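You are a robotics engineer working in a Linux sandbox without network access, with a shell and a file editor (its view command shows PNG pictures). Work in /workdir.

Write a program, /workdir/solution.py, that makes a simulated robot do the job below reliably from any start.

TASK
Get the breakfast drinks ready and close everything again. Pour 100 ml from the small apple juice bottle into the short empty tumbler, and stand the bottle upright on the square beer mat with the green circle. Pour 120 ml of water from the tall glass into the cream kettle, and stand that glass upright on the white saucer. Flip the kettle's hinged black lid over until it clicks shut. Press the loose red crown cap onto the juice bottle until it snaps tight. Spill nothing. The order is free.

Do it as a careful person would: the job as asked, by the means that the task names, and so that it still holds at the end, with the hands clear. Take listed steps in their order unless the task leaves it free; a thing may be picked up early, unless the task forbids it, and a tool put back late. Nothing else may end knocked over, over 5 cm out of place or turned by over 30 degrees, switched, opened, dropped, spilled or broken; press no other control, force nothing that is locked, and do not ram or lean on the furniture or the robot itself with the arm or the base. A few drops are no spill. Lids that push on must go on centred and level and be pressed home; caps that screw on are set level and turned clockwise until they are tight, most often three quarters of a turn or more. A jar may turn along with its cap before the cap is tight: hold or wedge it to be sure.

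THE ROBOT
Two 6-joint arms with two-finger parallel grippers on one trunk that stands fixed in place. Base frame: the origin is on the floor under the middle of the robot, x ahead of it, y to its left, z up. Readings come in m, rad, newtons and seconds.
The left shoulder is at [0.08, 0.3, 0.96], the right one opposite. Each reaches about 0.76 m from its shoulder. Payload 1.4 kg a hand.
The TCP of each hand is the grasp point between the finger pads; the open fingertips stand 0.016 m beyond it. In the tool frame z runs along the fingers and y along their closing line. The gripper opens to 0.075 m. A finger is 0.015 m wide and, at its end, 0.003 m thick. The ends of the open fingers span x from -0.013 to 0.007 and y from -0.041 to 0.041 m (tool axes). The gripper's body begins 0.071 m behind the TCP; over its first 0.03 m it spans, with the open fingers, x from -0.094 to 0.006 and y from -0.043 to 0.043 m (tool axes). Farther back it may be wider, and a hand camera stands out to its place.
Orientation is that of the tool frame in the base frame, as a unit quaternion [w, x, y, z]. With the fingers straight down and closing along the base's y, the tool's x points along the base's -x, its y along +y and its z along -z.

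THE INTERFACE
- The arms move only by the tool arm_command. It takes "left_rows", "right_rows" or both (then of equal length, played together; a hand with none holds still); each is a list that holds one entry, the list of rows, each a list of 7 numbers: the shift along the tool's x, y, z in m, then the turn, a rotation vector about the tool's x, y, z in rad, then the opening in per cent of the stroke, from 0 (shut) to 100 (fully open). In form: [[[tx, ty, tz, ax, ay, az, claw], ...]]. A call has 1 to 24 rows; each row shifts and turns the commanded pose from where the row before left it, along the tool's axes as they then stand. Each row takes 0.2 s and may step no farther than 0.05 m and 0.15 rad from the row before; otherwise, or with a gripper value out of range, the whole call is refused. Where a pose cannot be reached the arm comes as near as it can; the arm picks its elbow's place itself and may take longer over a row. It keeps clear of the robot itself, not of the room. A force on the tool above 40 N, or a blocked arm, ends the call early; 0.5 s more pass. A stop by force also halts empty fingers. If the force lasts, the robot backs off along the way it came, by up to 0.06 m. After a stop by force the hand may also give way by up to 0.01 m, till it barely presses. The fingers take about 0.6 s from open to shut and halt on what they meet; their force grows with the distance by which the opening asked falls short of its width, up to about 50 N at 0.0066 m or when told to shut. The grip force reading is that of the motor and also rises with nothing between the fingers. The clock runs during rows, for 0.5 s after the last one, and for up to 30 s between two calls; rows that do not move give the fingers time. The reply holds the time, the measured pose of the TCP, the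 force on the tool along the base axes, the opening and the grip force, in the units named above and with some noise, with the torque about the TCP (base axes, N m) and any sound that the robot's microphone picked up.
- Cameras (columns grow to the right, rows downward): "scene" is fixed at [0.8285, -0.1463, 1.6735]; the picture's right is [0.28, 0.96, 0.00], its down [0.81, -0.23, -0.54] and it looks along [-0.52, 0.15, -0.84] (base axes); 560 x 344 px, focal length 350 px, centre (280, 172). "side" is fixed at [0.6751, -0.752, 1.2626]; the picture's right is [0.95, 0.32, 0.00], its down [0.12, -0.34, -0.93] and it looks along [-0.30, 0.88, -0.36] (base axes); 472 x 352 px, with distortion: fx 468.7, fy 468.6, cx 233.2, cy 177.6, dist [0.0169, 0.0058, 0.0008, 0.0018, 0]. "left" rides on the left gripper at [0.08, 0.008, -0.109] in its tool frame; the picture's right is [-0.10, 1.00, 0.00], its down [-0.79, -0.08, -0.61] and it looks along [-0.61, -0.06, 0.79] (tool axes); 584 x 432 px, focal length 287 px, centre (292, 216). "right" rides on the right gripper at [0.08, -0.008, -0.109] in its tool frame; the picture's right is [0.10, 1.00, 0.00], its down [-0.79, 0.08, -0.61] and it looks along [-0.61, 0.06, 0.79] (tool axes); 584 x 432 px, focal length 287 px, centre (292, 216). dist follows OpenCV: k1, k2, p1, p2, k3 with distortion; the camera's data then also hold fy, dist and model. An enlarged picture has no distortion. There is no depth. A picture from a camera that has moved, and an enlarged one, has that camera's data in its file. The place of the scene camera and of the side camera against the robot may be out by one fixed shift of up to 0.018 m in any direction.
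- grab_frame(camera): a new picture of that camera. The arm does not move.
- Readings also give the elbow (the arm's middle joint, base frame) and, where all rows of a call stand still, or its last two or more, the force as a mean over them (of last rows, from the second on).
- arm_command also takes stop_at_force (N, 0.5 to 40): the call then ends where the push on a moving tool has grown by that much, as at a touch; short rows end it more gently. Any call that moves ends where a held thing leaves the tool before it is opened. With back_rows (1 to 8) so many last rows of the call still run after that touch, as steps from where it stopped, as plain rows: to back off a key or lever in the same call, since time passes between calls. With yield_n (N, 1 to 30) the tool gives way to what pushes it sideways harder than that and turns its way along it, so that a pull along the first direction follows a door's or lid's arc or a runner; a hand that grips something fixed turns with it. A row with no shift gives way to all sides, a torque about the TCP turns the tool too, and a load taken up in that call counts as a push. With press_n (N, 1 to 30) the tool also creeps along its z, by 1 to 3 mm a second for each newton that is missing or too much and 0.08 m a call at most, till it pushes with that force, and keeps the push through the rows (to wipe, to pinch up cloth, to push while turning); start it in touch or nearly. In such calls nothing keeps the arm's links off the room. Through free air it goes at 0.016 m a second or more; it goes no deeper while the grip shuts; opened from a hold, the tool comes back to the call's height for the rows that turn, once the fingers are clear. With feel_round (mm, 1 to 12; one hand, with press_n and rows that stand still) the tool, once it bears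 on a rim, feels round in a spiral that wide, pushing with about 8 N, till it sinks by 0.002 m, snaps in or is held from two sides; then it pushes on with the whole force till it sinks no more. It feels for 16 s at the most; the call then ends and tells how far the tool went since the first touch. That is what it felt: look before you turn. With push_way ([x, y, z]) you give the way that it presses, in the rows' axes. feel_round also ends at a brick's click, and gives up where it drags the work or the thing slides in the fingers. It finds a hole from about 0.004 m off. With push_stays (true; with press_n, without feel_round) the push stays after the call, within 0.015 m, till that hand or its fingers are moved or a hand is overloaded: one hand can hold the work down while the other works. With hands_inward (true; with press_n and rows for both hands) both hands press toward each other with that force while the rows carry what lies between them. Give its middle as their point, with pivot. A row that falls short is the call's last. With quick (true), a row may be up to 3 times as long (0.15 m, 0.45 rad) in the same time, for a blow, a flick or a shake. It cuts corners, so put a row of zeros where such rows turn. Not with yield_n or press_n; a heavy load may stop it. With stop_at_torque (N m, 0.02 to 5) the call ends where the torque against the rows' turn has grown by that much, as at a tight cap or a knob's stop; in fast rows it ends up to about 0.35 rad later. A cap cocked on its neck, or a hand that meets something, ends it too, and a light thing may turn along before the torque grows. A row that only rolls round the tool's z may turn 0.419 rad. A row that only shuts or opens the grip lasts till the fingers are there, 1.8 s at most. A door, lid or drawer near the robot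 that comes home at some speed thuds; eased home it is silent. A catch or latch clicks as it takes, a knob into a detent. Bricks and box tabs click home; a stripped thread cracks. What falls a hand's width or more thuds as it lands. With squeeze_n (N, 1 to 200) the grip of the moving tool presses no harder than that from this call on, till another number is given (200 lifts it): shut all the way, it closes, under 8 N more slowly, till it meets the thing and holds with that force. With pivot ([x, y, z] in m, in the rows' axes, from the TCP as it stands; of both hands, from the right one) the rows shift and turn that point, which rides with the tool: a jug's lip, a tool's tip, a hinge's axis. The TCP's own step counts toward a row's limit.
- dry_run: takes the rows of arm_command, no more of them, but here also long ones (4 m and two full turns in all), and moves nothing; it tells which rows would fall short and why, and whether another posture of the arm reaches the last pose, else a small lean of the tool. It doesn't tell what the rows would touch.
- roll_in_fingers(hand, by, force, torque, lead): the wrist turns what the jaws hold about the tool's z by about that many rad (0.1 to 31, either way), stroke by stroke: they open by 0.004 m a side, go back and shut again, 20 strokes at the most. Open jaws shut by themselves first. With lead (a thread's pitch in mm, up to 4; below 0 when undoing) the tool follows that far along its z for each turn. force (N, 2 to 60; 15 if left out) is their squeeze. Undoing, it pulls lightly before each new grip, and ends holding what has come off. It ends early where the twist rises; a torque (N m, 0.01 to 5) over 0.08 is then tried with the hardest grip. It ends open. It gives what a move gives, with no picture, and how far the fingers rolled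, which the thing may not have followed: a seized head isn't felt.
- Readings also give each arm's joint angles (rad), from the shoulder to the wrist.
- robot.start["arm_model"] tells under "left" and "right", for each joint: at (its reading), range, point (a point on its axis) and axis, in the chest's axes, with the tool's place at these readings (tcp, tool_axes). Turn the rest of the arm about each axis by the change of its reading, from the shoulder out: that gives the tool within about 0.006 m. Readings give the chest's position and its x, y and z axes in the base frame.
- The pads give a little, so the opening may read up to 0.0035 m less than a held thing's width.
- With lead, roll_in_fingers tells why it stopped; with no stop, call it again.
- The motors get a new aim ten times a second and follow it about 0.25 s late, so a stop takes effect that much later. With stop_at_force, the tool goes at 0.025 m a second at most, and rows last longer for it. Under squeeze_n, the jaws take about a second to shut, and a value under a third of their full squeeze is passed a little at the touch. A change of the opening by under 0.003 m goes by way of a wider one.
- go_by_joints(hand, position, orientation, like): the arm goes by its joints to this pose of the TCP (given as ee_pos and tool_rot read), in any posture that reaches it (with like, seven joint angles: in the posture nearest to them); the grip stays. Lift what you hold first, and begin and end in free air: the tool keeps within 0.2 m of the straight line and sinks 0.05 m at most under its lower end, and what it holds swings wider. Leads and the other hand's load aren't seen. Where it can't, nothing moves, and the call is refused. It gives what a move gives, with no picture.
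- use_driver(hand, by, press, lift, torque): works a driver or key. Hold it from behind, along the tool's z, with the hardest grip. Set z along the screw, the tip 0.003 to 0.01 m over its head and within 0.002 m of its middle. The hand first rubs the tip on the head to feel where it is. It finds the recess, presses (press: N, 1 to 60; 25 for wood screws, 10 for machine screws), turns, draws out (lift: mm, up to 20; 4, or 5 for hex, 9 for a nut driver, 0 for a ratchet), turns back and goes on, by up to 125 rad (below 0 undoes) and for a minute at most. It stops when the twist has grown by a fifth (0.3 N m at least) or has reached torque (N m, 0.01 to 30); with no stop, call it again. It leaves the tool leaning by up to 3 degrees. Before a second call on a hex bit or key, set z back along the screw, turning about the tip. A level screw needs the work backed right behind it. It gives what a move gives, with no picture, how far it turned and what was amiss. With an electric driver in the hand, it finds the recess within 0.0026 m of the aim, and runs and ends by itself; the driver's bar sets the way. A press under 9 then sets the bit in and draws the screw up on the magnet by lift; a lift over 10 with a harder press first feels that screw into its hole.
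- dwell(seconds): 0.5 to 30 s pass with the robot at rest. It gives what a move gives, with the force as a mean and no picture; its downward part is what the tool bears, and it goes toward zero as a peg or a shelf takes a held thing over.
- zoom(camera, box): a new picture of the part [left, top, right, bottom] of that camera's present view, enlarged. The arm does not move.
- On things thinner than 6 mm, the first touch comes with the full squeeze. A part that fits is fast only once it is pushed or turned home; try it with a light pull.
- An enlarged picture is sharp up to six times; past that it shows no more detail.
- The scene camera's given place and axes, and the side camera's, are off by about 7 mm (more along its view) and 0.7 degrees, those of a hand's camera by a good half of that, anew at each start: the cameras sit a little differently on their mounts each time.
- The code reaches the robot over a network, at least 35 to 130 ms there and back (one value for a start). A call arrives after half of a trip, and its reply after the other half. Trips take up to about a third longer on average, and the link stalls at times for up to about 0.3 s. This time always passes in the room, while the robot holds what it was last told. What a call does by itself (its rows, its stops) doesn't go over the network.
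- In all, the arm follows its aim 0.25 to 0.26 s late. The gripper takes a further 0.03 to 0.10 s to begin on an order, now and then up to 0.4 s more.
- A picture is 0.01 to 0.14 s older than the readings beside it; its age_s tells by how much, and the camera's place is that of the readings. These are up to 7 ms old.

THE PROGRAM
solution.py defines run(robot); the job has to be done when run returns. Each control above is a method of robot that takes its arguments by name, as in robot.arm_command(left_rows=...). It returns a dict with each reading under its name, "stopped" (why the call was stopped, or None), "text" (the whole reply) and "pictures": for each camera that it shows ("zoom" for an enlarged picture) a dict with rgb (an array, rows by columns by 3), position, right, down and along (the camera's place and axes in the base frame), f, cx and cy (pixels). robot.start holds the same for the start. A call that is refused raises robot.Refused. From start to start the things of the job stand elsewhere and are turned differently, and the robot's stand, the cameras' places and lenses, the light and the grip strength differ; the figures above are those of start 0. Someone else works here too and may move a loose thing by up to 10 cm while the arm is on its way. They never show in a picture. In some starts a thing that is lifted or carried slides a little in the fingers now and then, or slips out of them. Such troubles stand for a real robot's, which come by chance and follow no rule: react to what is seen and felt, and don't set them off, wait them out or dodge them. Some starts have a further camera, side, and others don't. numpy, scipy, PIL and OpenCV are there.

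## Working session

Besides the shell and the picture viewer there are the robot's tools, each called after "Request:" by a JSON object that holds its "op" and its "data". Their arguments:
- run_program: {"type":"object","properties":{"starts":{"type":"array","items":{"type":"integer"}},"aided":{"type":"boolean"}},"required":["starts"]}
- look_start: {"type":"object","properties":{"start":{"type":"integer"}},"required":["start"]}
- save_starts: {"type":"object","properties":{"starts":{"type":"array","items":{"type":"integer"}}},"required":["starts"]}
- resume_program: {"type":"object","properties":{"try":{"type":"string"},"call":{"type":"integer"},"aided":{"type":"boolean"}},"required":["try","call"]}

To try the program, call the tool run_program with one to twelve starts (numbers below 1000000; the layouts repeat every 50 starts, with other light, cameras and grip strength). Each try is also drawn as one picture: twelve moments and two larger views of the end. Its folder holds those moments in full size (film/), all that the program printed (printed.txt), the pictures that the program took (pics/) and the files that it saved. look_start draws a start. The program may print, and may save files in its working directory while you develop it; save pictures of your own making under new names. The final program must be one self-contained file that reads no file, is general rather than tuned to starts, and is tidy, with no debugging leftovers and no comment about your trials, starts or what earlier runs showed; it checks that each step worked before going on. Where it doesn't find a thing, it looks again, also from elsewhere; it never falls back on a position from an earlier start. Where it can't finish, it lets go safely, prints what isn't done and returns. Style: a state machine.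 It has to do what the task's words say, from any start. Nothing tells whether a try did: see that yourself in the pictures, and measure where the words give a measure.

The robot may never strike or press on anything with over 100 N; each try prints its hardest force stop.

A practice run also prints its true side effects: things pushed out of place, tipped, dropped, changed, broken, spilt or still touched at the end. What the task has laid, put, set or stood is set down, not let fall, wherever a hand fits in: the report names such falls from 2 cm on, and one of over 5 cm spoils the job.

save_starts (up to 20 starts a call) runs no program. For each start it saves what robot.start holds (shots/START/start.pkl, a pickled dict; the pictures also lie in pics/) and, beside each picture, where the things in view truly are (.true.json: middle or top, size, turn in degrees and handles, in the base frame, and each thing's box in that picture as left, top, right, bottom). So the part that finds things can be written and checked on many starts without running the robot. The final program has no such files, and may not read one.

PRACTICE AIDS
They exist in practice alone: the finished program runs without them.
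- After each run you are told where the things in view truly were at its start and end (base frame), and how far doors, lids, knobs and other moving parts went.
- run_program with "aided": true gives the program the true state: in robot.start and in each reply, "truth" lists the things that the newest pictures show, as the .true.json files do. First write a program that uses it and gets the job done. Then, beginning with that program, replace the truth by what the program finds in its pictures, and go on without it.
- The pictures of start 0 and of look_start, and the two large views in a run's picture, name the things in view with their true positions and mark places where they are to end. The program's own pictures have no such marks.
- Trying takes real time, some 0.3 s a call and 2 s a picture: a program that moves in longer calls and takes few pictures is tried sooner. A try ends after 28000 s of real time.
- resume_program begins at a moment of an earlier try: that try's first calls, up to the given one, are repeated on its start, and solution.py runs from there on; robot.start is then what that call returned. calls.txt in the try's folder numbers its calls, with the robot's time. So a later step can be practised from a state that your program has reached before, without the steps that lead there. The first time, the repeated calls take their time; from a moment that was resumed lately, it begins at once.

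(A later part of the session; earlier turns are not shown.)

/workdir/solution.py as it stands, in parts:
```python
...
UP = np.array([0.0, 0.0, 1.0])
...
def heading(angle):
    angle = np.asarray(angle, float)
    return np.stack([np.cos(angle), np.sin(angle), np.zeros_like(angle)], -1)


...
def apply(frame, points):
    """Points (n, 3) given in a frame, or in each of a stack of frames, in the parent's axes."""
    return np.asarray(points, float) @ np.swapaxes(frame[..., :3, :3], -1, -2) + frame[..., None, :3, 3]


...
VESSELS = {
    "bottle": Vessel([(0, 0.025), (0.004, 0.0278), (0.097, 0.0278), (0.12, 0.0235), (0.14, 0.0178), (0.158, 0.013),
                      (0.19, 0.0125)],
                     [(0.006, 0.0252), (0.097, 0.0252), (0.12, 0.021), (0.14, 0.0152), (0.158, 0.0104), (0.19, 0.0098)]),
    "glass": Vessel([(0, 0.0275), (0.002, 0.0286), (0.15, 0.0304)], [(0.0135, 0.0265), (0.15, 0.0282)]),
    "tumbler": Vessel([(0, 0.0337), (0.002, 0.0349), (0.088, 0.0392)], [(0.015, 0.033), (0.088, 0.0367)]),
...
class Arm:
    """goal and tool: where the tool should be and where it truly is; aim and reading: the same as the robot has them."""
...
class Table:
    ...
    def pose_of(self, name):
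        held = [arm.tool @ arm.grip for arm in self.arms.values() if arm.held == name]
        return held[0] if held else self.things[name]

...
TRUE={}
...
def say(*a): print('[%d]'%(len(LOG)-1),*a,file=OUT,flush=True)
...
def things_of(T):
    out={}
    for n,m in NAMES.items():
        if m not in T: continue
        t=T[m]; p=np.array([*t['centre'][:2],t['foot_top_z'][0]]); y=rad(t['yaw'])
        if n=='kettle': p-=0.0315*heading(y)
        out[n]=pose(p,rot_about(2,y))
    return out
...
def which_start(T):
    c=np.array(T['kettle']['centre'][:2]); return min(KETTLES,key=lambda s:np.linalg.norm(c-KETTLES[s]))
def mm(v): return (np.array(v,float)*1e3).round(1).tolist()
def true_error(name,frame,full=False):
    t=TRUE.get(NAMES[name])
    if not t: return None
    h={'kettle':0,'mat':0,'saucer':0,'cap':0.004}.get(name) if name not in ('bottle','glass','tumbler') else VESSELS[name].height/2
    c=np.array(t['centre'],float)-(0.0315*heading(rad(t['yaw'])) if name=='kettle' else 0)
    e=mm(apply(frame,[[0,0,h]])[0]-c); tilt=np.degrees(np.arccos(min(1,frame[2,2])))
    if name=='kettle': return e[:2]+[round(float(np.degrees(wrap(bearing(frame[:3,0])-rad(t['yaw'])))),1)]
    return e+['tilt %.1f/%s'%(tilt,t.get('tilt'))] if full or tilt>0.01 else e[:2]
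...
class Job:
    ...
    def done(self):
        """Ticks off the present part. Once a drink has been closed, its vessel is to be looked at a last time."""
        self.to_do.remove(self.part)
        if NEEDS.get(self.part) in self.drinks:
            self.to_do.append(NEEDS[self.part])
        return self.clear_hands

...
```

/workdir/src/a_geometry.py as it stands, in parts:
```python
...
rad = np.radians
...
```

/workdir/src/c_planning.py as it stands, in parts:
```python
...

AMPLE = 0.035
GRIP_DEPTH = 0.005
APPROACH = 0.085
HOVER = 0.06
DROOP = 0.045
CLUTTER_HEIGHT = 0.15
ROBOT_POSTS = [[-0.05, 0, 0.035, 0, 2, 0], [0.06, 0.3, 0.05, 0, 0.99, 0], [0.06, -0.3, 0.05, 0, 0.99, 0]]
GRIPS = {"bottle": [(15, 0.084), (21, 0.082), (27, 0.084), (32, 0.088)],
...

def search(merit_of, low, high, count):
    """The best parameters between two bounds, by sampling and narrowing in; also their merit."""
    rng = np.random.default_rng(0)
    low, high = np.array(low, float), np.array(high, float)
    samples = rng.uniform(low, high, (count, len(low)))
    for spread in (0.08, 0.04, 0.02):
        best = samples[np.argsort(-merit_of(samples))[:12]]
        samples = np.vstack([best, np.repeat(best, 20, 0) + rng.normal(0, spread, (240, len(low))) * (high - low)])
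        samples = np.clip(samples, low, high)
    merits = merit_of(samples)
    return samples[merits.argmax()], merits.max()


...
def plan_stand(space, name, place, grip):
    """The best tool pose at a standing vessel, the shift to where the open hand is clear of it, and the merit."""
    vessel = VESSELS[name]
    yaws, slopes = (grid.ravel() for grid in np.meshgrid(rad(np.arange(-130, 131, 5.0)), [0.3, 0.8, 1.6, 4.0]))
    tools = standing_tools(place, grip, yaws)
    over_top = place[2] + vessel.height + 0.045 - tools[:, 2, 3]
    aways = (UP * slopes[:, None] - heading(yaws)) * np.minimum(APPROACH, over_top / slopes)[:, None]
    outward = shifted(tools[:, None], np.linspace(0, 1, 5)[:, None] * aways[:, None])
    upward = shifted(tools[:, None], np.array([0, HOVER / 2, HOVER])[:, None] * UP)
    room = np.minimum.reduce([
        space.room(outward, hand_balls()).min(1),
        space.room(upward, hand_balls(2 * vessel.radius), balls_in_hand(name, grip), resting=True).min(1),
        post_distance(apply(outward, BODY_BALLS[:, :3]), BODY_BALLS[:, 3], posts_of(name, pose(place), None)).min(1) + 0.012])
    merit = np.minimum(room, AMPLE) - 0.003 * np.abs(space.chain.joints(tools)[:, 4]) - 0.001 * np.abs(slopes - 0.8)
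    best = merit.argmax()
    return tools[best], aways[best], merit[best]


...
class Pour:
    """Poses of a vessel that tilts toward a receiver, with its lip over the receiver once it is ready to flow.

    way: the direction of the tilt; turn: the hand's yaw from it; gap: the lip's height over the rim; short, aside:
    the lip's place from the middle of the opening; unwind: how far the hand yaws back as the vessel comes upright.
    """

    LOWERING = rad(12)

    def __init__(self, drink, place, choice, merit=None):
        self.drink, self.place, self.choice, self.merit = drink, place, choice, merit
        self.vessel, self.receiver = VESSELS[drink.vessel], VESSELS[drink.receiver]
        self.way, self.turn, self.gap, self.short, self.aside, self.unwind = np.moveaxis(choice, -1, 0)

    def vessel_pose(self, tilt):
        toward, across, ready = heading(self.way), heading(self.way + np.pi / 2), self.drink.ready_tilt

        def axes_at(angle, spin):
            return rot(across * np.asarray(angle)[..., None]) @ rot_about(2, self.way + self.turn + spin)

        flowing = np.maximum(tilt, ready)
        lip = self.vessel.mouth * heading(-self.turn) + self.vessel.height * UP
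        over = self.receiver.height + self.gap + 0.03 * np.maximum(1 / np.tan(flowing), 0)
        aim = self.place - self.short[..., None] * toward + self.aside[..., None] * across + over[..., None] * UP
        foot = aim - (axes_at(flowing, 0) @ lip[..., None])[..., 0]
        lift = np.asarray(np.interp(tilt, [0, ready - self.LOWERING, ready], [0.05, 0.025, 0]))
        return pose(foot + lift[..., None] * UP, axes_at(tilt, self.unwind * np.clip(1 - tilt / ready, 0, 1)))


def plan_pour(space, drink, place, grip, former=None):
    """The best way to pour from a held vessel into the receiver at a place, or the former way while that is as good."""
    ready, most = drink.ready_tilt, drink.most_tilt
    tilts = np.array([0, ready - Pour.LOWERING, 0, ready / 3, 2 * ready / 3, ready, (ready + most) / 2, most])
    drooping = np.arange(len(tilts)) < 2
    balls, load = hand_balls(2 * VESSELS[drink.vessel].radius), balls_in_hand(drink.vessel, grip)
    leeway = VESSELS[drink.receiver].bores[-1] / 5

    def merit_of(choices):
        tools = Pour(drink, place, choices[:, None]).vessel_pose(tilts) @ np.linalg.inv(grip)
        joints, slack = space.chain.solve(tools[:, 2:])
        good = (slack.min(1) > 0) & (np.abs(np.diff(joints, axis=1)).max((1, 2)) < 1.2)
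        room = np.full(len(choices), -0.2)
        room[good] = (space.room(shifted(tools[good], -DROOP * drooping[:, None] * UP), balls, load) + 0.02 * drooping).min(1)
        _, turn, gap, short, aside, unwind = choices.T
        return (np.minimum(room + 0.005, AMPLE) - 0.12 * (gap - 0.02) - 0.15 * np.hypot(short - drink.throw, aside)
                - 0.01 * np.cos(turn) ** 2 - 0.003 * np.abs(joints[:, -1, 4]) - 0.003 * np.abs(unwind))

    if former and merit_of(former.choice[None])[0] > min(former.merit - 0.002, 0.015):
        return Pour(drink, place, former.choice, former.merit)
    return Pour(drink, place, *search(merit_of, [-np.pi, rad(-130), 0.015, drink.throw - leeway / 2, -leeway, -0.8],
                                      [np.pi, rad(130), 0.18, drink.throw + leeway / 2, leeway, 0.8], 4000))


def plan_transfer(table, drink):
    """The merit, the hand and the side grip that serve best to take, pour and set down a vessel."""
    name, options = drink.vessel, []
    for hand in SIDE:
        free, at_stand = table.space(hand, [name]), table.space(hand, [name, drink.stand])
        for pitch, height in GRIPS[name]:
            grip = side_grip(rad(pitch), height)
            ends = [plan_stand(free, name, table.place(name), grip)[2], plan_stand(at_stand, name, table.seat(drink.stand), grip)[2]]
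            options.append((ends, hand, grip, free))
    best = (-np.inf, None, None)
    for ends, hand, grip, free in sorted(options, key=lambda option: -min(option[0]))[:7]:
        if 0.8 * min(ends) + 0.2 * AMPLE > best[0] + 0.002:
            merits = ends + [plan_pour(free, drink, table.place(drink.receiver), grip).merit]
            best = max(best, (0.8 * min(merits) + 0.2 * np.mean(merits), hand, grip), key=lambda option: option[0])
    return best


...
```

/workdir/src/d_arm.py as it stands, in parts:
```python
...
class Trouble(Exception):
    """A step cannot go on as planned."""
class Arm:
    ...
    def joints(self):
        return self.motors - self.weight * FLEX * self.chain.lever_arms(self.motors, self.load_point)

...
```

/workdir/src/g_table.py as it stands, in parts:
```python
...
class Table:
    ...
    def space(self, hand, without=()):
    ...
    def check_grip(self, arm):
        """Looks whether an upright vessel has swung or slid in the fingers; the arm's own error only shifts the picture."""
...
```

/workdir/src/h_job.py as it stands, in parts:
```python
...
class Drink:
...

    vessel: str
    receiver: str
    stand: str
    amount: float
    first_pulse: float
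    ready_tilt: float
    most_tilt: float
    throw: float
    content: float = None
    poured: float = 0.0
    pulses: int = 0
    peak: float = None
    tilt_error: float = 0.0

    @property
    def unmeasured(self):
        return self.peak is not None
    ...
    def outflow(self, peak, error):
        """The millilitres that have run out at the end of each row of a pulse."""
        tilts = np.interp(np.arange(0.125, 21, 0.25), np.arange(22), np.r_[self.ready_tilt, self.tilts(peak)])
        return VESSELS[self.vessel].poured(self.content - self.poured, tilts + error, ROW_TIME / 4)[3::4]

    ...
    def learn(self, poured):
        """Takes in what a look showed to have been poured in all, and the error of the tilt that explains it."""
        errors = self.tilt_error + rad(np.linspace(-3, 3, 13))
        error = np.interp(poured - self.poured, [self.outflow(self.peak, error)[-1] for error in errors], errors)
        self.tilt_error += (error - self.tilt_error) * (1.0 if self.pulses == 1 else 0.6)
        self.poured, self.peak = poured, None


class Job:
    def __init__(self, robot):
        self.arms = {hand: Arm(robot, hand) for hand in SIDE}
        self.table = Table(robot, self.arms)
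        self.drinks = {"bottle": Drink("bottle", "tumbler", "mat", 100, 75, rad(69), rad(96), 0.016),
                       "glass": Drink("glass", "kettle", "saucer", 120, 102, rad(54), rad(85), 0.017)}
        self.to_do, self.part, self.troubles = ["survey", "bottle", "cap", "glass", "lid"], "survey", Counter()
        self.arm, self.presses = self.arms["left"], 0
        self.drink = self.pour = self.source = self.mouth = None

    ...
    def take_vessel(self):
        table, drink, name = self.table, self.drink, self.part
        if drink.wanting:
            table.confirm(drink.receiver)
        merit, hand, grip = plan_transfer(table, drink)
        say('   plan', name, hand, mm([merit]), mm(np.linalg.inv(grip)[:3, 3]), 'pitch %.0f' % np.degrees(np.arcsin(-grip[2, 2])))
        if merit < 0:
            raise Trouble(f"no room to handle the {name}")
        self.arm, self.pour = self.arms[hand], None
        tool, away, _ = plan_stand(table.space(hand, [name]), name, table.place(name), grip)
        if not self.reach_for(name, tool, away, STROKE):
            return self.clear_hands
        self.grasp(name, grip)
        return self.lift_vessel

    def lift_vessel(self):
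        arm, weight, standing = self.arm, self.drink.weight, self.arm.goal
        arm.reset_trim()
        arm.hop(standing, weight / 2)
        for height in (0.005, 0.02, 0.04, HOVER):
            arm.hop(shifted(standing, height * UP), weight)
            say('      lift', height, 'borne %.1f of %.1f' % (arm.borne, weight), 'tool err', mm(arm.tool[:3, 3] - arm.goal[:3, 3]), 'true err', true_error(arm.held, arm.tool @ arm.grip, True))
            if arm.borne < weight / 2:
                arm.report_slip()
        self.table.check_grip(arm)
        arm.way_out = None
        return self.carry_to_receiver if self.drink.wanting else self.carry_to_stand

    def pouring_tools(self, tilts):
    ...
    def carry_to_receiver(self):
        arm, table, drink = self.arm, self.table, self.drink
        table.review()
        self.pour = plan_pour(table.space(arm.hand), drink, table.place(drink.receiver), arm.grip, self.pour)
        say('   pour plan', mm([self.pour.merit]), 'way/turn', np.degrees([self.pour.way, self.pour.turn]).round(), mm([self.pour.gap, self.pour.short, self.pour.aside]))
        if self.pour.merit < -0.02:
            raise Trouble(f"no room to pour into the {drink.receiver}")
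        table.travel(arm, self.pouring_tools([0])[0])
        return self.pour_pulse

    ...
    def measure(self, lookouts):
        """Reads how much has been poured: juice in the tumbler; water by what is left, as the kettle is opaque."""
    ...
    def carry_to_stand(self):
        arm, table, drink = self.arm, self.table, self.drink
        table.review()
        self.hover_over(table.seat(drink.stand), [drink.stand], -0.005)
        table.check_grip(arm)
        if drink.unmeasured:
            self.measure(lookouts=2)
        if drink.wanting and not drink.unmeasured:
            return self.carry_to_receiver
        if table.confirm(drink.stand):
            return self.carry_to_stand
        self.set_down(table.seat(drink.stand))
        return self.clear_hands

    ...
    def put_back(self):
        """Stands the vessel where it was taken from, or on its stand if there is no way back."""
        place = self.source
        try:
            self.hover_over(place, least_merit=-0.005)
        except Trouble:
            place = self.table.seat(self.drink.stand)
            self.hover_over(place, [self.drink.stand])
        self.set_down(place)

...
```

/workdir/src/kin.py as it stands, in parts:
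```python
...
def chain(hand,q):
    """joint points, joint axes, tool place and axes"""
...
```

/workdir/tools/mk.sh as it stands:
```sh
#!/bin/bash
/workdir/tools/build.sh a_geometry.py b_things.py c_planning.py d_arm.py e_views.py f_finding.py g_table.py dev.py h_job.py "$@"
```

```bash
cd /workdir && cat > tools/ed.py <<'E'
def sub(f,a,b):
    s=open('/workdir/src/'+f).read(); assert s.count(a)==1,(f,a,s.count(a)); open('/workdir/src/'+f,'w').write(s.replace(a,b))
def between(f,a,b,new):
    s=open('/workdir/src/'+f).read(); i=s.index(a); j=s.index(b,i) if b else len(s); open('/workdir/src/'+f,'w').write(s[:i]+new+s[j:])
E
python3 - <<'E'
exec(open('tools/ed.py').read())
sub('c_planning.py','AMPLE = 0.035\n','AMPLE, TIGHT, LEAST_MERIT = 0.035, 0.006, -0.02\n')
sub('c_planning.py','def search(merit_of','''def worth(room):
    """What a clearance is worth: no more once it is ample, and much less once it is tight."""
    return np.minimum(room, AMPLE) + 3 * np.minimum(room - TIGHT, 0)


def search(merit_of''')
sub('c_planning.py',"merit = np.minimum(room, AMPLE) - 0.003 * np.abs(space.chain.joints(tools)[:, 4])","merit = worth(room) - 0.003 * np.abs(space.chain.joints(tools)[:, 4])")
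sub('c_planning.py','''        return (np.minimum(room + 0.005, AMPLE) - 0.12 * (gap - 0.02) - 0.15 * np.hypot(short - drink.throw, aside)
                - 0.01 * np.cos(turn) ** 2 - 0.003''','''        return (worth(room) + 0.005 - 0.12 * (gap - 0.02) - 0.15 * np.hypot(short, aside)
                - 0.025 * np.abs(np.cos(turn)) - 0.003''')
sub('c_planning.py','''0.015, drink.throw - leeway / 2, -leeway, -0.8],''','''0.015, -leeway / 2, -leeway, -0.8],''')
sub('c_planning.py','''0.18, drink.throw + leeway / 2, leeway, 0.8]''','''0.18, leeway / 2, leeway, 0.8]''')
sub('c_planning.py','''        aim = self.place - self.short[..., None] * toward''','''        short = self.short + THROW + 0.09 * np.maximum(self.gap - 0.04, 0)
        aim = self.place - short[..., None] * toward''')
sub('c_planning.py','''the lip's place from the middle of the opening; unwind''','''its place from where the stream would hit the middle; unwind''')
sub('c_planning.py','DROOP = 0.045\n','DROOP = 0.045\nTHROW = 0.0165\n')
sub('c_planning.py',"key=lambda option: -min(option[0]))[:7]:","key=lambda option: -min(option[0])):")
sub('h_job.py','    throw: float\n','')
sub('h_job.py','rad(96), 0.016)','rad(96))')
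sub('h_job.py','rad(85), 0.017)','rad(85))')
sub('h_job.py','''        if merit < 0:
            raise Trouble(f"no room to handle the {name}")''','''        if merit < LEAST_MERIT:
            raise Trouble(f"no room to handle the {name}")''')
sub('h_job.py',"if self.pour.merit < -0.02:","if self.pour.merit < 2 * LEAST_MERIT:")
sub('h_job.py',"[drink.stand], -0.005)","[drink.stand], 2 * LEAST_MERIT)")
sub('h_job.py',"least_merit=-0.005)","least_merit=2 * LEAST_MERIT)")
sub('h_job.py','''        error = np.interp(poured - self.poured, [self.outflow(self.peak, error)[-1] for error in errors], errors)
        self.tilt_error += (error - self.tilt_error) * (1.0 if self.pulses == 1 else 0.6)
''','''        error = np.interp(poured - self.poured, [self.outflow(self.peak, error)[-1] for error in errors], errors)
        self.tilt_error += 0.8 * (error - self.tilt_error)
''')
sub('h_job.py','''        table.check_grip(arm)
        if drink.unmeasured:
            self.measure(lookouts=0)
''','''        former_grip = arm.grip
        table.check_grip(arm)
        if drink.unmeasured:
            drink.peak = np.arccos((self.pour.vessel_pose(drink.peak) @ np.linalg.inv(former_grip) @ arm.grip)[2, 2])
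            self.measure(lookouts=0)
''')
E
export OMP_NUM_THREADS=1; (python3 tools/plantest.py 0 2 > /tmp/pt0.txt 2>&1 & python3 tools/plantest.py 1 2 > /tmp/pt1.txt 2>&1; wait); sort -n /tmp/pt0.txt /tmp/pt1.txt
```

```text
 0 | gr p15 30 21 27 t -90 g174 [33 31 30 32] | lr 48 [28 51] | br p21 25 28 24 t  90 g 97 [34 42 49 28] | cl p 0 31 26 [40 29 33] 29s
 1 | gl p10 33 29 35 t -84 g 57 [38 33 33 36] | ll 36 [22 58] | br p21 25 31 25 t  90 g 76 [50 62 68 37] | cl p12 35 35 [40 37 34] 16s
 2 | bl p21 25 29 22 t  84 g 74 [49 51 48 29] | cl p 0 27 21 [37 29 33] | gr p10 34 31 34 t -92 g 67 [38 51 40 37] | ll 43 [24 35] 15s
 3 | bl p21 25 31 23 t  90 g 76 [32 41 44 28] | cl p 0  0 18 [13 13 28] | gr p10 34 20 31 t -90 g175 [49 39 34 35] | lr 47 [24 44] 31s
 4 | gl p10 33 25 35 t  88 g 57 [42 38 46 37] | lr 47 [29 52] | bl p21 25 29 25 t  91 g 79 [48 52 68 27] | cl p12 35 35 [40 39 34] 18s
 5 | gr p15 30 19 28 t -90 g166 [34 36 51 37] | lr 47 [25 58] | bl p21 25 31 25 t -90 g 79 [49 60 66 37] | cl p20 35 35 [40 38 33] 21s
 6 | bl p21 25 31 24 t  90 g 80 [47 36 41 47] | cl p12 28 35 [30 30 34] | gr p10 32 20 33 t  90 g168 [35 64 51 43] | lr 45 [23 58] 22s
 7 | gr p10 34 19 31 t -90 g176 [45 38 43 42] | lr 47 [26 57] | bl p21 25 29 23 t -90 g 75 [43 56 56 43] | cl p12 30 35 [30 30 34] 20s
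 8 | bl p21 25 32 24 t -90 g 77 [48 36 40 43] | cl p12 33 35 [33 30 34] | gr p10 33 31 33 t -89 g 66 [42 37 31 41] | ll 44 [24 58] 17s
 9 | gr p10 34 31 33 t  90 g 68 [49 37 51 49] | lr 30 [-2 58] | bl p21 25 30 25 t -90 g 79 [49 45 45 31] | cl p12 35 34 [40 36 34] 15s
10 | gr p10 32 31 31 t  90 g 64 [48 66 51 37] | lr 32 [6 58] | br p21 25 28 25 t  89 g 79 [46 55 69 35] | cl p12 35 35 [40 38 34] 16s
11 | gl p10 33 31 33 t -90 g 75 [46 34 51 47] | lr 34 [14 58] | bl p21 25 30 23 t -91 g 76 [48 57 56 28] | cl p 0 23 15 [35 24 28] 15s
12 | bl p21 25 31 18 t  88 g 87 [44 32 44 39] | cl p 0 35 25 [40 29 33] | gr p10 34 31 29 t  90 g 73 [30 53 51 36] | lr 32 [7 58] 17s
13 | gr p10 34 31 33 t  89 g 64 [45 41 51 45] | lr 35 [13 58] | bl p21 25 30 19 t  90 g 76 [46 38 51 40] | cl p 0 35 25 [37 28 32] 16s
14 | gl p15 30 26 30 t -86 g 54 [31 32 42 33] | ll 38 [23 48] | br p21 25 29 25 t  90 g 77 [45 34 48 33] | cl p12 35 35 [40 30 34] 17s
15 | bl p21 24 30 23 t  89 g 79 [49 40 54 30] | cl p12 35 35 [35 38 34] | gr p10 34 31 32 t  88 g 63 [43 67 51 37] | lr 32 [9 58] 18s
16 | gr p10 30 19 33 t -90 g176 [37 39 32 42] | lr 47 [23 43] | bl p21 25 32 22 t -90 g 77 [47 37 37 38] | cl p12 35 35 [33 35 34] 31s
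17 | gr p10 34 31 32 t  90 g 66 [44 62 51 39] | lr 35 [8 58] | bl p21 25 30 23 t  90 g 77 [47 47 45 31] | cl p12 35 35 [30 39 34] 19s
18 | bl p21 25 31 24 t -90 g 77 [25 46 38 53] | cl p 0 -5  3 [4 4 8] | gr p10 34 17 29 t  89 g180 [41 49 47 33] | lr 44 [26 57] 24s
19 | gl p15 30 31 30 t -90 g 71 [34 63 51 34] | lr 37 [18 58] | br p15 20 30 22 t  89 g 73 [46 41 41 28] | cl p 0 35 26 [37 30 34] 18s
20 | bl p21 24 32 21 t  90 g 83 [52 44 51 30] | cl p 0 31 23 [37 26 30] | gr p10 33 17 33 t  88 g174 [49 47 47 39] | lr 48 [29 53] 25s
21 | gr p15 19 31 28 t  89 g 67 [39 20 51 43] | lr 32 [8 58] | bl p21 25 30 24 t -91 g 81 [46 42 42 26] | cl p12 35 35 [40 39 34] 23s
22 | gl p10 34 32 35 t -90 g 70 [40 30 38 36] | lr 33 [7 58] | bl p21 25 31 22 t -91 g 78 [46 36 36 32] | cl p12 35 35 [35 36 34] 18s
23 | gr p15 29 19 24 t -90 g176 [34 39 33 36] | lr 47 [25 54] | br p21 25 31 25 t  90 g 83 [26 39 68 46] | cl p12 35 35 [31 30 34] 27s
24 | gl p10 32 20 35 t -82 g 47 [45 29 29 42] | ll 44 [26 58] | br p21 23 28 25 t -91 g 79 [35 36 40 50] | cl p 0 35 25 [34 28 32] 20s
25 | gl p10 33 31 35 t -89 g 70 [30 34 51 36] | lr 35 [16 58] | br p21 23 31 25 t  90 g 76 [44 39 69 43] | cl p 0 35 25 [39 28 32] 14s
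26 | bl p21 25 31 23 t -89 g 76 [32 48 48 30] | cl p 0 31 18 [35 27 29] | gr p25 23 19 21 t -90 g172 [25 35 44 41] | lr 48 [26 48] 18s
27 | gr p10 30 21 24 t -90 g163 [36 43 42 34] | lr 47 [26 58] | bl p21 25 30 22 t -90 g 85 [35 34 44 30] | cl p 0 34 22 [30 26 30] 27s
28 | bl p21 25 31 23 t  90 g 80 [41 33 37 33] | cl p12 35 35 [34 32 34] | gl p10 34 31 35 t -90 g 71 [49 59 51 35] | lr 36 [21 58] 15s
29 | bl p21 16 31 23 t  87 g 79 [31 35 39 27] | cl p12 35 35 [33 33 34] | gr p25 22 18 21 t -89 g171 [42 32 51 26] | lr 48 [28 50] 20s
30 | gl p10 34 31 35 t -89 g 69 [38 39 51 41] | lr 36 [20 58] | bl p21 25 30 22 t -91 g 76 [43 67 44 26] | cl p12 35 35 [40 38 34] 15s
31 | gr p10 32 20 35 t -88 g172 [32 34 51 43] | lr 47 [25 45] | bl p21 24 32 24 t -91 g 77 [38 48 49 46] | cl p12 31 35 [40 30 34] 31s
32 | gl p10 34 25 35 t  90 g 99 [35 32 33 41] | lr 46 [27 57] | bl p21 25 32 23 t -90 g 77 [48 32 46 35] | cl p12 31 35 [32 32 34] 19s
33 | bl p21 25 31 23 t -90 g 77 [44 67 57 33] | cl p 0 31 16 [37 23 23] | gr p10 34 24 31 t  83 g 51 [33 32 32 41] | lr 37 [26 58] 17s
34 | bl p21 -12 30 23 t  85 g 79 [36 25 41 39] | cl p 0  1 16 [8 8 29] | gr p15 30 17 21 t -89 g171 [37 45 44 36] | lr 47 [22 45] 32s
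```

```bash
cd /workdir && for r in runs/017_* runs/018_*; do echo -n "$(basename $r): "; grep -h "pour plan" $r/out.txt | sed 's/.*pour plan//; s/way.turn//; s/  */ /g' | uniq | tr '\n' ';' | cut -c1-200; echo; done
```

```text
017_start0:  [17.4] [-88. 60.] [137.8, 17.7, -0.8]; [27.1] [-44. 67.] [55.7, 15.0, -2.2];

017_start1:  [28.6] [ 53. -74.] [45.2, 19.3, -0.6]; [26.3] [-28. 59.] [47.5, 17.7, 0.0];

017_start10:  [28.4] [-57. 72.] [46.3, 20.7, -4.9]; [25.3] [-21. 77.] [64.2, 19.2, 7.3]; [25.2] [-18. 84.] [69.4, 18.5, 6.6];

017_start18:  [14.5] [-51. 67.] [154.2, 16.4, 1.6]; [26.5] [-76. 80.] [65.0, 18.1, -3.5];

017_start21:  [27.7] [-61. 84.] [59.8, 19.3, -4.7]; [27.2] [-85. 84.] [68.7, 17.9, 2.3];

017_start4:  [26.2] [-116. 72.] [56.4, 17.8, -8.3]; [27.6] [-67. 74.] [48.8, 16.5, -7.3];

017_start5:  [17.5] [105. -77.] [143.8, 19.4, 5.6]; [27.4] [-97. 63.] [45.8, 15.2, -5.8];

017_start7:  [26.7] [-88. 75.] [54.9, 19.1, -3.2]; [16.2] [-72. 70.] [152.0, 18.3, -2.6]; [16.6] [104. -70.] [151.1, 14.7, -0.8]; [16.5] [104. -70.] [151.1, 14.7, -0.8]; [16.2] [-70. 74.] [157.3, 13.7, -0.3];

018_start1:  [26.5] [-41. 77.] [63.7, 17.5, 0.5]; [28.4] [ 53. -74.] [45.2, 19.3, -0.6]; [25.1] [ 50. -81.] [50.8, 19.3, 11.1];

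018_start12:  [28.6] [-100. 72.] [57.4, 19.3, -4.2]; [28.1] [-75. 73.] [48.5, 22.6, -6.9];

018_start15:  [27.4] [-94. 66.] [49.2, 19.6, -7.2]; [29.2] [-80. 75.] [46.2, 22.0, -5.2];

018_start17:  [28.4] [ 29. -76.] [50.0, 15.3, -0.7]; [26.8] [ 27. -83.] [55.2, 15.5, 10.7]; [27.2] [-85. 71.] [56.2, 17.8, -3.7];

018_start18:  [15.5] [-53. 72.] [156.4, 13.1, -1.0]; [14.5] [ 94. -73.] [156.0, 14.5, -2.4]; [26.5] [-84. 83.] [65.8, 19.1, -5.3];

018_start2:  [28.3] [-102. 68.] [54.5, 18.7, -0.2]; [28.6] [122. -78.] [54.0, 15.4, 7.1];

018_start22:  [28.7] [ 45. -77.] [48.1, 17.4, -1.3]; [27.6] [ 38. -78.] [49.5, 19.4, 10.8]; [27.6] [ 92. -76.] [60.3, 15.4, 6.7];

018_start26:  [27.5] [-97. 73.] [58.8, 19.5, -7.2];

018_start3:  [16.6] [113. -69.] [149.5, 14.5, -1.5]; [27.1] [-97. 68.] [59.4, 18.1, -3.7];

018_start34:  [28.7] [-96. 79.] [64.9, 19.0, 0.5];

018_start6:  [27.0] [ 87. -75.] [62.7, 17.6, -4.2]; [24.7] [133. -80.] [50.7, 20.4, 4.8]; [15.8] [ 98. -84.] [152.2, 21.4, 5.3];

018_start9:  [27.1] [-54. 76.] [49.4, 22.0, 2.2]; [26.5] [-84. 83.] [65.8, 19.1, -5.3];
```

```bash
cd /workdir && cat > src/exp13.py <<'E'


SHORTS={0:(2,0),3:(8,8),5:(14,16),6:(26,40),7:(32,48),16:(-4,-8),20:(8,0),23:(30,46)}
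_plan_pour=plan_pour
def plan_pour(space,drink,place,grip,former=None):
    P=_plan_pour(space,drink,place,grip,former)
    s=SHORTS[which_start(TRUE)][drink.vessel=='glass']/1e3
    P.short=np.asarray(s-THROW-0.09*max(P.gap-0.04,0)); P.aside=np.asarray(0.0)
    return P
_tip=Job.tip
_send=Arm.send
def tip(self,raised):
    def send(arm,aims):
        if len(aims)==21:
            d=self.drink; V=VESSELS[d.vessel]; f=self.table.pose_of(d.vessel); e=np.array(true_error(d.vessel,f,True)[:3])/1e3
            lip=apply(f,[V.mouth*heading(-self.pour.turn)+V.height*UP])[0]-e; c=things_of(TRUE)[d.receiver][:3,3]+VESSELS[d.receiver].height*UP
            say('   LIP',d.vessel,'short/aside/over',mm([(c-lip)@heading(self.pour.way),(c-lip)@heading(self.pour.way+np.pi/2),(lip-c)[2]]))
        return _send(arm,aims)
    Arm.send=send
    try: _tip(self,raised)
    finally: Arm.send=_send
Job.tip=tip
def _skip(self): return self.done()
Job.take_cap=_skip
Job.shut_lid=_skip
E
tools/mk.sh exp13.py && python3 -m py_compile solution.py
```

```text
(no output)
```

Request:
{"op": "run_program", "data": {"starts": [0,3,5,6,7,16,20,23], "aided": true}}

```text
start 0: the program ran to its end; ended at 358 s after 267 calls; force stops 0; side effects: spilled 97 ml or g; something was spilt; picture: runs/019_start0/film.png
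truly, at the start (base frame, m): apple juice bottle middle [0.604, 0.117, 0.841], turned -54.0 degrees; whisky tumbler middle [0.471, 0.176, 0.79], turned 65.0 degrees; beer mat middle [0.256, 0.205, 0.747], turned -73.0 degrees; highball glass middle [0.52, -0.016, 0.821], turned -1.0 degrees; kettle middle [0.508, -0.222, 0.844], turned -166.0 degrees; left saucer middle [0.282, -0.064, 0.753], turned 93.0 degrees; kettle lid middle [0.488, -0.227, 1.002], turned to 81.8 degrees (shut 0.0, open 82.0); kettle switch middle [0.462, -0.134, 0.768], turned to 0.0 degrees (shut 0.0, open 14.0); crown cap middle [0.3, 0.06, 0.75], turned 90.0 degrees; table menu middle [0.77, 0.14, 0.816], turned -90.0 degrees
truly, at the end (base frame, m): apple juice bottle middle [0.257, 0.207, 0.843], turned -9.0 degrees; whisky tumbler middle [0.471, 0.176, 0.79], turned 65.0 degrees; beer mat middle [0.256, 0.205, 0.747], turned -73.0 degrees; highball glass middle [0.277, -0.058, 0.828], turned 59.0 degrees; kettle middle [0.508, -0.222, 0.844], turned -166.0 degrees; left saucer middle [0.282, -0.064, 0.753], turned 93.0 degrees; kettle lid middle [0.488, -0.227, 1.002], turned to 81.8 degrees (shut 0.0, open 82.0)
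truly, parts that move: kettle lid turns from 0 (shut) to 82 (open) degrees: 81.8 at the start, 81.8 to 81.8 on the way, 81.8 at the end; kettle switch turns from 0 (shut) to 14 (open) degrees: 0 at the start, 0 to 0 on the way, 0 at the end
All done.
Poured 101 ml of 100 ml into the tumbler.
Poured 128 ml of 120 ml into the kettle.

start 3: the program ran to its end; ended at 252 s after 188 calls; force stops 0; side effects: spilled 16 ml or g; something was spilt; picture: runs/019_start3/film.png
truly, at the start (base frame, m): apple juice bottle middle [0.581, 0.209, 0.841], turned -124.0 degrees; whisky tumbler middle [0.593, 0.385, 0.79], turned -1.0 degrees; beer mat middle [0.383, 0.319, 0.747], turned 109.0 degrees; highball glass middle [0.427, 0.112, 0.821], turned -32.0 degrees; kettle middle [0.544, -0.112, 0.844], turned -176.0 degrees; left saucer middle [0.316, -0.094, 0.753], turned 108.0 degrees; kettle lid middle [0.522, -0.114, 1.002], turned to 81.8 degrees (shut 0.0, open 82.0); crown cap middle [0.35, 0.16, 0.75], turned 90.0 degrees; kettle switch middle [0.514, -0.017, 0.768], turned to 0.0 degrees (shut 0.0, open 14.0); table menu middle [0.82, 0.24, 0.816], turned -90.0 degrees
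truly, at the end (base frame, m): apple juice bottle middle [0.389, 0.318, 0.843], turned -78.0 degrees; whisky tumbler middle [0.593, 0.385, 0.79], turned -1.0 degrees; beer mat middle [0.383, 0.319, 0.747], turned 109.0 degrees; highball glass middle [0.312, -0.092, 0.827], turned -2.0 degrees; kettle middle [0.544, -0.112, 0.844], turned -176.0 degrees; left saucer middle [0.316, -0.094, 0.753], turned 108.0 degrees; kettle lid middle [0.522, -0.114, 1.002], turned to 81.8 degrees (shut 0.0, open 82.0); crown cap middle [0.35, 0.16, 0.75], turned 90.0 degrees
truly, parts that move: kettle lid turns from 0 (shut) to 82 (open) degrees: 81.8 at the start, 81.8 to 81.8 on the way, 81.8 at the end; kettle switch turns from 0 (shut) to 14 (open) degrees: 0 at the start, 0 to 0 on the way, 0 at the end
All done.
Poured 101 ml of 100 ml into the tumbler.
Poured 117 ml of 120 ml into the kettle.

start 5: the program ran to its end; ended at 295 s after 219 calls; force stops 0; side effects: none; picture: runs/019_start5/film.png
truly, at the start (base frame, m): apple juice bottle middle [0.667, 0.086, 0.841], turned 19.0 degrees; whisky tumbler middle [0.694, 0.211, 0.79], turned -106.0 degrees; beer mat middle [0.486, 0.241, 0.747], turned -104.0 degrees; highball glass middle [0.537, 0.128, 0.821], turned 74.0 degrees; kettle middle [0.621, -0.121, 0.844], turned 128.0 degrees; left saucer middle [0.322, -0.082, 0.753], turned 18.0 degrees; kettle lid middle [0.607, -0.104, 1.002], turned to 81.8 degrees (shut 0.0, open 82.0); crown cap middle [0.35, 0.11, 0.75], turned 90.0 degrees; kettle switch middle [0.683, -0.043, 0.768], turned to 0.0 degrees (shut 0.0, open 14.0); table menu middle [0.82, 0.19, 0.816], turned -90.0 degrees
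truly, at the end (base frame, m): apple juice bottle middle [0.485, 0.24, 0.843], turned 29.0 degrees; whisky tumbler middle [0.694, 0.211, 0.79], turned -106.0 degrees; beer mat middle [0.486, 0.241, 0.747], turned -104.0 degrees; highball glass middle [0.319, -0.077, 0.827], turned 109.0 degrees; kettle middle [0.621, -0.121, 0.844], turned 128.0 degrees; left saucer middle [0.322, -0.082, 0.753], turned 17.0 degrees; kettle lid middle [0.607, -0.104, 1.002], turned to 81.8 degrees (shut 0.0, open 82.0)
truly, parts that move: kettle lid turns from 0 (shut) to 82 (open) degrees: 81.8 at the start, 81.8 to 81.8 on the way, 81.8 at the end; kettle switch turns from 0 (shut) to 14 (open) degrees: 0 at the start, 0 to 0 on the way, 0 at the end
All done.
Poured 101 ml of 100 ml into the tumbler.
Poured 127 ml of 120 ml into the kettle.

start 6: the program ran to its end; ended at 252 s after 196 calls; force stops 0; side effects: none; picture: runs/019_start6/film.png
truly, at the start (base frame, m): apple juice bottle middle [0.596, 0.129, 0.841], turned 85.0 degrees; whisky tumbler middle [0.713, 0.333, 0.79], turned 150.0 degrees; beer mat middle [0.432, 0.307, 0.747], turned 86.0 degrees; highball glass middle [0.375, -0.005, 0.821], turned -11.0 degrees; kettle middle [0.632, -0.082, 0.844], turned 112.0 degrees; left saucer middle [0.406, -0.133, 0.753], turned -168.0 degrees; kettle lid middle [0.624, -0.062, 1.002], turned to 81.8 degrees (shut 0.0, open 82.0); crown cap middle [0.35, 0.11, 0.75], turned 90.0 degrees; kettle switch middle [0.713, -0.024, 0.768], turned to 0.0 degrees (shut 0.0, open 14.0); table menu middle [0.82, 0.19, 0.816], turned -90.0 degrees
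truly, at the end (base frame, m): apple juice bottle middle [0.432, 0.305, 0.843], turned 103.0 degrees; whisky tumbler middle [0.713, 0.333, 0.79], turned 150.0 degrees; beer mat middle [0.432, 0.307, 0.747], turned 86.0 degrees; highball glass middle [0.407, -0.131, 0.827], turned -11.0 degrees; kettle middle [0.632, -0.082, 0.844], turned 112.0 degrees; left saucer middle [0.406, -0.133, 0.753], turned -168.0 degrees; kettle lid middle [0.624, -0.062, 1.002], turned to 81.8 degrees (shut 0.0, open 82.0)
truly, parts that move: kettle lid turns from 0 (shut) to 82 (open) degrees: 81.8 at the start, 81.8 to 81.8 on the way, 81.8 at the end; kettle switch turns from 0 (shut) to 14 (open) degrees: 0 at the start, 0 to 0 on the way, 0 at the end
All done.
Poured 102 ml of 100 ml into the tumbler.
Poured 121 ml of 120 ml into the kettle.

start 7: the program ran to its end; ended at 326 s after 254 calls; force stops 0; side effects: spilled 7 ml or g; something was spilt; picture: runs/019_start7/film.png
truly, at the start (base frame, m): apple juice bottle middle [0.581, 0.233, 0.841], turned 47.0 degrees; whisky tumbler middle [0.777, 0.165, 0.79], turned 159.0 degrees; beer mat middle [0.382, 0.214, 0.747], turned 30.0 degrees; highball glass middle [0.515, 0.091, 0.821], turned 120.0 degrees; kettle middle [0.591, -0.15, 0.844], turned -174.0 degrees; left saucer middle [0.366, -0.145, 0.753], turned -170.0 degrees; kettle lid middle [0.569, -0.153, 1.002], turned to 81.8 degrees (shut 0.0, open 82.0); crown cap middle [0.4, 0.11, 0.75], turned 90.0 degrees; kettle switch middle [0.557, -0.056, 0.768], turned to 0.0 degrees (shut 0.0, open 14.0)
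truly, at the end (base frame, m): apple juice bottle middle [0.378, 0.213, 0.843], turned 7.0 degrees; whisky tumbler middle [0.777, 0.165, 0.79], turned 159.0 degrees; beer mat middle [0.382, 0.214, 0.747], turned 30.0 degrees; highball glass middle [0.359, -0.141, 0.828], turned 141.0 degrees; kettle middle [0.591, -0.15, 0.844], turned -174.0 degrees; left saucer middle [0.366, -0.145, 0.753], turned -170.0 degrees; kettle lid middle [0.569, -0.153, 1.002], turned to 81.8 degrees (shut 0.0, open 82.0)
truly, parts that move: kettle lid turns from 0 (shut) to 82 (open) degrees: 81.8 at the start, 81.8 to 81.8 on the way, 81.8 at the end; kettle switch turns from 0 (shut) to 14 (open) degrees: 0 at the start, 0 to 0 on the way, 0 at the end
Trouble with the bottle: no free way for the left hand
All done.
Poured 107 ml of 100 ml into the tumbler.
Poured 126 ml of 120 ml into the kettle.

start 16: the program ran to its end; ended at 555 s after 338 calls; force stops 0; side effects: spilled 138 ml or g; something was spilt; picture: runs/019_start16/film.png
truly, at the start (base frame, m): apple juice bottle middle [0.628, 0.191, 0.841], turned 27.0 degrees; whisky tumbler middle [0.582, 0.331, 0.79], turned -33.0 degrees; beer mat middle [0.354, 0.312, 0.747], turned 39.0 degrees; highball glass middle [0.432, 0.081, 0.821], turned -136.0 degrees; kettle middle [0.57, -0.066, 0.844], turned 179.0 degrees; left saucer middle [0.277, 0.003, 0.753], turned 40.0 degrees; kettle lid middle [0.548, -0.066, 1.002], turned to 81.8 degrees (shut 0.0, open 82.0); crown cap middle [0.3, 0.16, 0.75], turned 90.0 degrees; kettle switch middle [0.547, 0.031, 0.768], turned to 0.0 degrees (shut 0.0, open 14.0); table menu middle [0.77, 0.24, 0.816], turned -90.0 degrees; salt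 cellar middle [0.79, 0.12, 0.785], turned 90.0 degrees
truly, at the end (base frame, m): apple juice bottle middle [0.351, 0.307, 0.843], turned -4.0 degrees; whisky tumbler middle [0.582, 0.331, 0.79], turned -32.0 degrees; beer mat middle [0.354, 0.312, 0.747], turned 39.0 degrees; highball glass middle [0.274, 0.006, 0.827], turned -111.0 degrees; kettle middle [0.57, -0.066, 0.844], turned 179.0 degrees; left saucer middle [0.277, 0.003, 0.753], turned 40.0 degrees; kettle lid middle [0.548, -0.066, 1.002], turned to 81.8 degrees (shut 0.0, open 82.0); crown cap middle [0.3, 0.16, 0.75], turned 90.0 degrees
truly, parts that move: kettle lid turns from 0 (shut) to 82 (open) degrees: 81.8 at the start, 81.8 to 81.8 on the way, 81.8 at the end; kettle switch turns from 0 (shut) to 14 (open) degrees: 0 at the start, 0 to 0 on the way, 0 at the end
Trouble with the bottle: the level is not to be seen
Trouble with the bottle: the level is not to be seen
Trouble with the bottle: the level is not to be seen
Trouble with the bottle: the level is not to be seen
Trouble with the bottle: the level is not to be seen
Trouble with the bottle: the level is not to be seen
Not done: bottle, cap
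Poured 21 ml of 100 ml into the tumbler.
Poured 120 ml of 120 ml into the kettle.

start 20: the program ran to its end; ended at 242 s after 179 calls; force stops 0; side effects: spilled 9 ml or g; something was spilt; picture: runs/019_start20/film.png
truly, at the start (base frame, m): apple juice bottle middle [0.451, 0.236, 0.841], turned 87.0 degrees; whisky tumbler middle [0.605, 0.25, 0.79], turned 67.0 degrees; beer mat middle [0.336, 0.315, 0.747], turned -144.0 degrees; highball glass middle [0.48, 0.051, 0.821], turned 131.0 degrees; kettle middle [0.64, -0.093, 0.844], turned -103.0 degrees; left saucer middle [0.323, -0.026, 0.753], turned -5.0 degrees; kettle lid middle [0.636, -0.114, 1.002], turned to 81.8 degrees (shut 0.0, open 82.0); crown cap middle [0.35, 0.11, 0.75], turned 90.0 degrees; kettle switch middle [0.541, -0.095, 0.768], turned to 0.0 degrees (shut 0.0, open 14.0)
truly, at the end (base frame, m): apple juice bottle middle [0.339, 0.317, 0.843], turned 138.0 degrees; whisky tumbler middle [0.605, 0.25, 0.79], turned 67.0 degrees; beer mat middle [0.336, 0.315, 0.747], turned -144.0 degrees; highball glass middle [0.32, -0.021, 0.827], turned 142.0 degrees; kettle middle [0.64, -0.093, 0.844], turned -103.0 degrees; left saucer middle [0.323, -0.026, 0.753], turned -5.0 degrees; kettle lid middle [0.636, -0.114, 1.002], turned to 81.8 degrees (shut 0.0, open 82.0)
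truly, parts that move: kettle lid turns from 0 (shut) to 82 (open) degrees: 81.8 at the start, 81.8 to 81.8 on the way, 81.8 at the end; kettle switch turns from 0 (shut) to 14 (open) degrees: 0 at the start, 0 to 0 on the way, 0 at the end
All done.
Poured 104 ml of 100 ml into the tumbler.
Poured 120 ml of 120 ml into the kettle.

start 23: the program ran to its end; ended at 243 s after 193 calls; force stops 0; side effects: none; picture: runs/019_start23/film.png
truly, at the start (base frame, m): apple juice bottle middle [0.568, 0.011, 0.841], turned -124.0 degrees; whisky tumbler middle [0.512, 0.139, 0.79], turned 32.0 degrees; beer mat middle [0.34, 0.195, 0.747], turned 145.0 degrees; highball glass middle [0.448, -0.011, 0.821], turned -50.0 degrees; kettle middle [0.589, -0.194, 0.844], turned 171.0 degrees; left saucer middle [0.334, -0.168, 0.753], turned -100.0 degrees; kettle lid middle [0.567, -0.191, 1.002], turned to 81.8 degrees (shut 0.0, open 82.0); crown cap middle [0.35, 0.06, 0.75], turned 90.0 degrees; kettle switch middle [0.58, -0.095, 0.768], turned to 0.0 degrees (shut 0.0, open 14.0)
truly, at the end (base frame, m): apple juice bottle middle [0.342, 0.199, 0.843], turned -89.0 degrees; whisky tumbler middle [0.512, 0.139, 0.79], turned 32.0 degrees; beer mat middle [0.34, 0.195, 0.747], turned 145.0 degrees; highball glass middle [0.333, -0.164, 0.827], turned -5.0 degrees; kettle middle [0.589, -0.194, 0.844], turned 171.0 degrees; left saucer middle [0.334, -0.168, 0.753], turned -100.0 degrees; kettle lid middle [0.567, -0.191, 1.002], turned to 81.8 degrees (shut 0.0, open 82.0)
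truly, parts that move: kettle lid turns from 0 (shut) to 82 (open) degrees: 81.8 at the start, 81.8 to 81.8 on the way, 81.8 at the end; kettle switch turns from 0 (shut) to 14 (open) degrees: 0 at the start, 0 to 0 on the way, 0 at the end
All done.
Poured 97 ml of 100 ml into the tumbler.
Poured 119 ml of 120 ml into the kettle.
```

```bash
cd /workdir && for r in runs/019_*; do echo -n "$(basename $r): "; grep -h "LIP\|POURED\|level [gb]" $r/out.txt | sed 's/.*LIP \(.\)[a-z]* short.aside.over/\1/; s/.*POURED [a-z]* \([0-9.]*\) (expected \([0-9.]*\).*/\1:\2 |/; /level/d' | tr '\n' ' '; echo; done; tools/pulses '019_*'
```

```text
019_start0: g [1.2, -2.1, 196.4] 110.3:102.0 | g [-0.7, -1.5, 196.2] 115.4:119.9 | g [1.2, -2.3, 197.3] 128.5:122.3 | b [1.6, -0.8, 118.2] 49.8:75.0 | b [1.7, -1.1, 117.3] 78.8:100.0 | b [1.7, -0.9, 117.4] 90.7:99.9 | b [3.0, -0.8, 115.8] 100.9:99.8 | 
019_start16: g [-2.1, -0.1, 204.5] 101.0:102.0 | g [-3.5, 0.1, 203.6] 120.4:120.0 | b [-3.0, 1.4, 103.0] 20.7:75.0 | b [-4.0, 1.3, 102.6] 
019_start20: g [6.5, 0.6, 199.5] 101.1:102.0 | g [6.6, 0.4, 197.3] 120.0:119.9 | b [7.9, 0.5, 92.3] 103.7:75.0 | 
019_start23: g [48.5, -2.2, 202.5] 97.7:102.0 | g [48.4, -2.0, 201.0] 119.4:120.0 | b [33.4, 0.3, 88.2] 68.7:75.0 | b [32.7, 1.1, 85.4] 97.2:100.0 | 
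019_start3: b [9.7, 2.7, 103.3] 77.8:75.0 | b [8.9, 2.0, 103.5] 100.9:100.0 | g [4.9, -0.9, 202.1] 116.5:102.0 | 
019_start5: g [23.6, 0.3, 185.1] 112.6:102.0 | g [27.7, 1.2, 180.3] 114.3:119.9 | g [20.7, 0.5, 189.3] 126.8:121.2 | b [11.8, -1.4, 91.2] 66.0:75.0 | b [11.9, -0.8, 93.3] 100.9:99.9 | 
019_start6: b [32.0, -0.5, 92.7] 74.2:75.0 | b [31.9, -1.1, 90.4] 101.8:99.9 | g [43.6, 1.2, 172.4] 101.7:102.0 | g [43.5, 1.2, 173.5] 120.5:119.9 | 
019_start7: g [49.3, 3.7, 200.8] 102.3:102.0 | g [48.2, 3.5, 197.4] 112.0:120.3 | g [49.2, 3.4, 200.3] 125.7:120.2 | b [37.0, -3.9, 102.4] 57.9:75.0 | b [37.4, -0.9, 104.2] 106.5:100.0 | 
019_start0: turn91 m-0.46/0.00 t55 g78.0 got 110.3/102.0 | m-0.11/0.18 t55 g78.0 got 115.4/119.9 | m-0.33/0.07 t55 g78.8 got 128.5/122.3 | turn-89 m-0.02/0.08 t69 b87.5 got 49.8/75.0 | m-0.01/0.05 t69 b90.7 got 78.8/100.0 | m0.06/-0.02 t69 b91.6 got 90.7/99.9 | m-0.27/0.37 t70 b91.8 got 100.9/99.8 | 
019_start16: turn90 m-0.27/-0.04 t53 g78.3 got 101.0/102.0 | m-0.23/-0.06 t53 g79.5 got 120.4/120.0 | turn89 m-0.29/0.15 t69 b87.3 got 20.7/75.0 | m-0.20/0.37 t70 b91.6 
019_start20: turn90 m-0.37/-0.00 t53 g78.0 got 101.1/102.0 | m-0.53/0.17 t54 g79.2 got 120.0/119.9 | m-0.39/0.01 t69 b87.3 got 103.7/75.0 | 
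019_start23: turn-90 m0.02/-0.07 t53 g78.0 got 97.7/102.0 | m-0.29/0.31 t54 g79.6 got 119.4/120.0 | turn90 m0.16/0.07 t69 b87.3 got 68.7/75.0 | m0.14/-0.05 t69 b88.7 got 97.2/100.0 | 
019_start3: turn90 m-0.03/-0.01 t69 b87.2 got 77.8/75.0 | m0.02/-0.09 t69 b87.7 got 100.9/100.0 | G-6,0 turn-90 m-0.36/0.22 t54 g78.1 G6,0 got 116.5/102.0 | 
019_start5: turn-90 m-0.45/0.23 t55 g78.0 G2,10 G4,0 got 112.6/102.0 | m-0.53/0.17 t55 g77.7 G4,10 got 114.3/119.9 | m-0.36/0.17 t55 g78.8 G4,0 G4,10 got 126.8/121.2 | turn89 m-0.01/0.11 t69 b87.2 got 66.0/75.0 | m-0.19/-0.00 t69 b88.9 got 100.9/99.9 | 
019_start6: turn-90 m-0.12/-0.22 t69 b87.3 got 74.2/75.0 | m-0.15/-0.05 t69 b88.1 got 101.8/99.9 | turn-89 m-0.09/0.06 t54 g78.0 got 101.7/102.0 | m-0.29/-0.01 t54 g79.2 got 120.5/119.9 | 
019_start7: turn-91 m0.10/-0.25 t54 g77.9 got 102.3/102.0 | m0.04/0.02 t54 g79.0 G-2,0 got 112.0/120.3 | m-0.06/0.11 t54 g79.5 G-2,0 got 125.7/120.2 | turn-93 m0.12/-0.04 t68 b87.2 G0,10 got 57.9/75.0 | turn84 turn-88 m-0.24/0.07 t69 b89.7 got 106.5/100.0 | 
```

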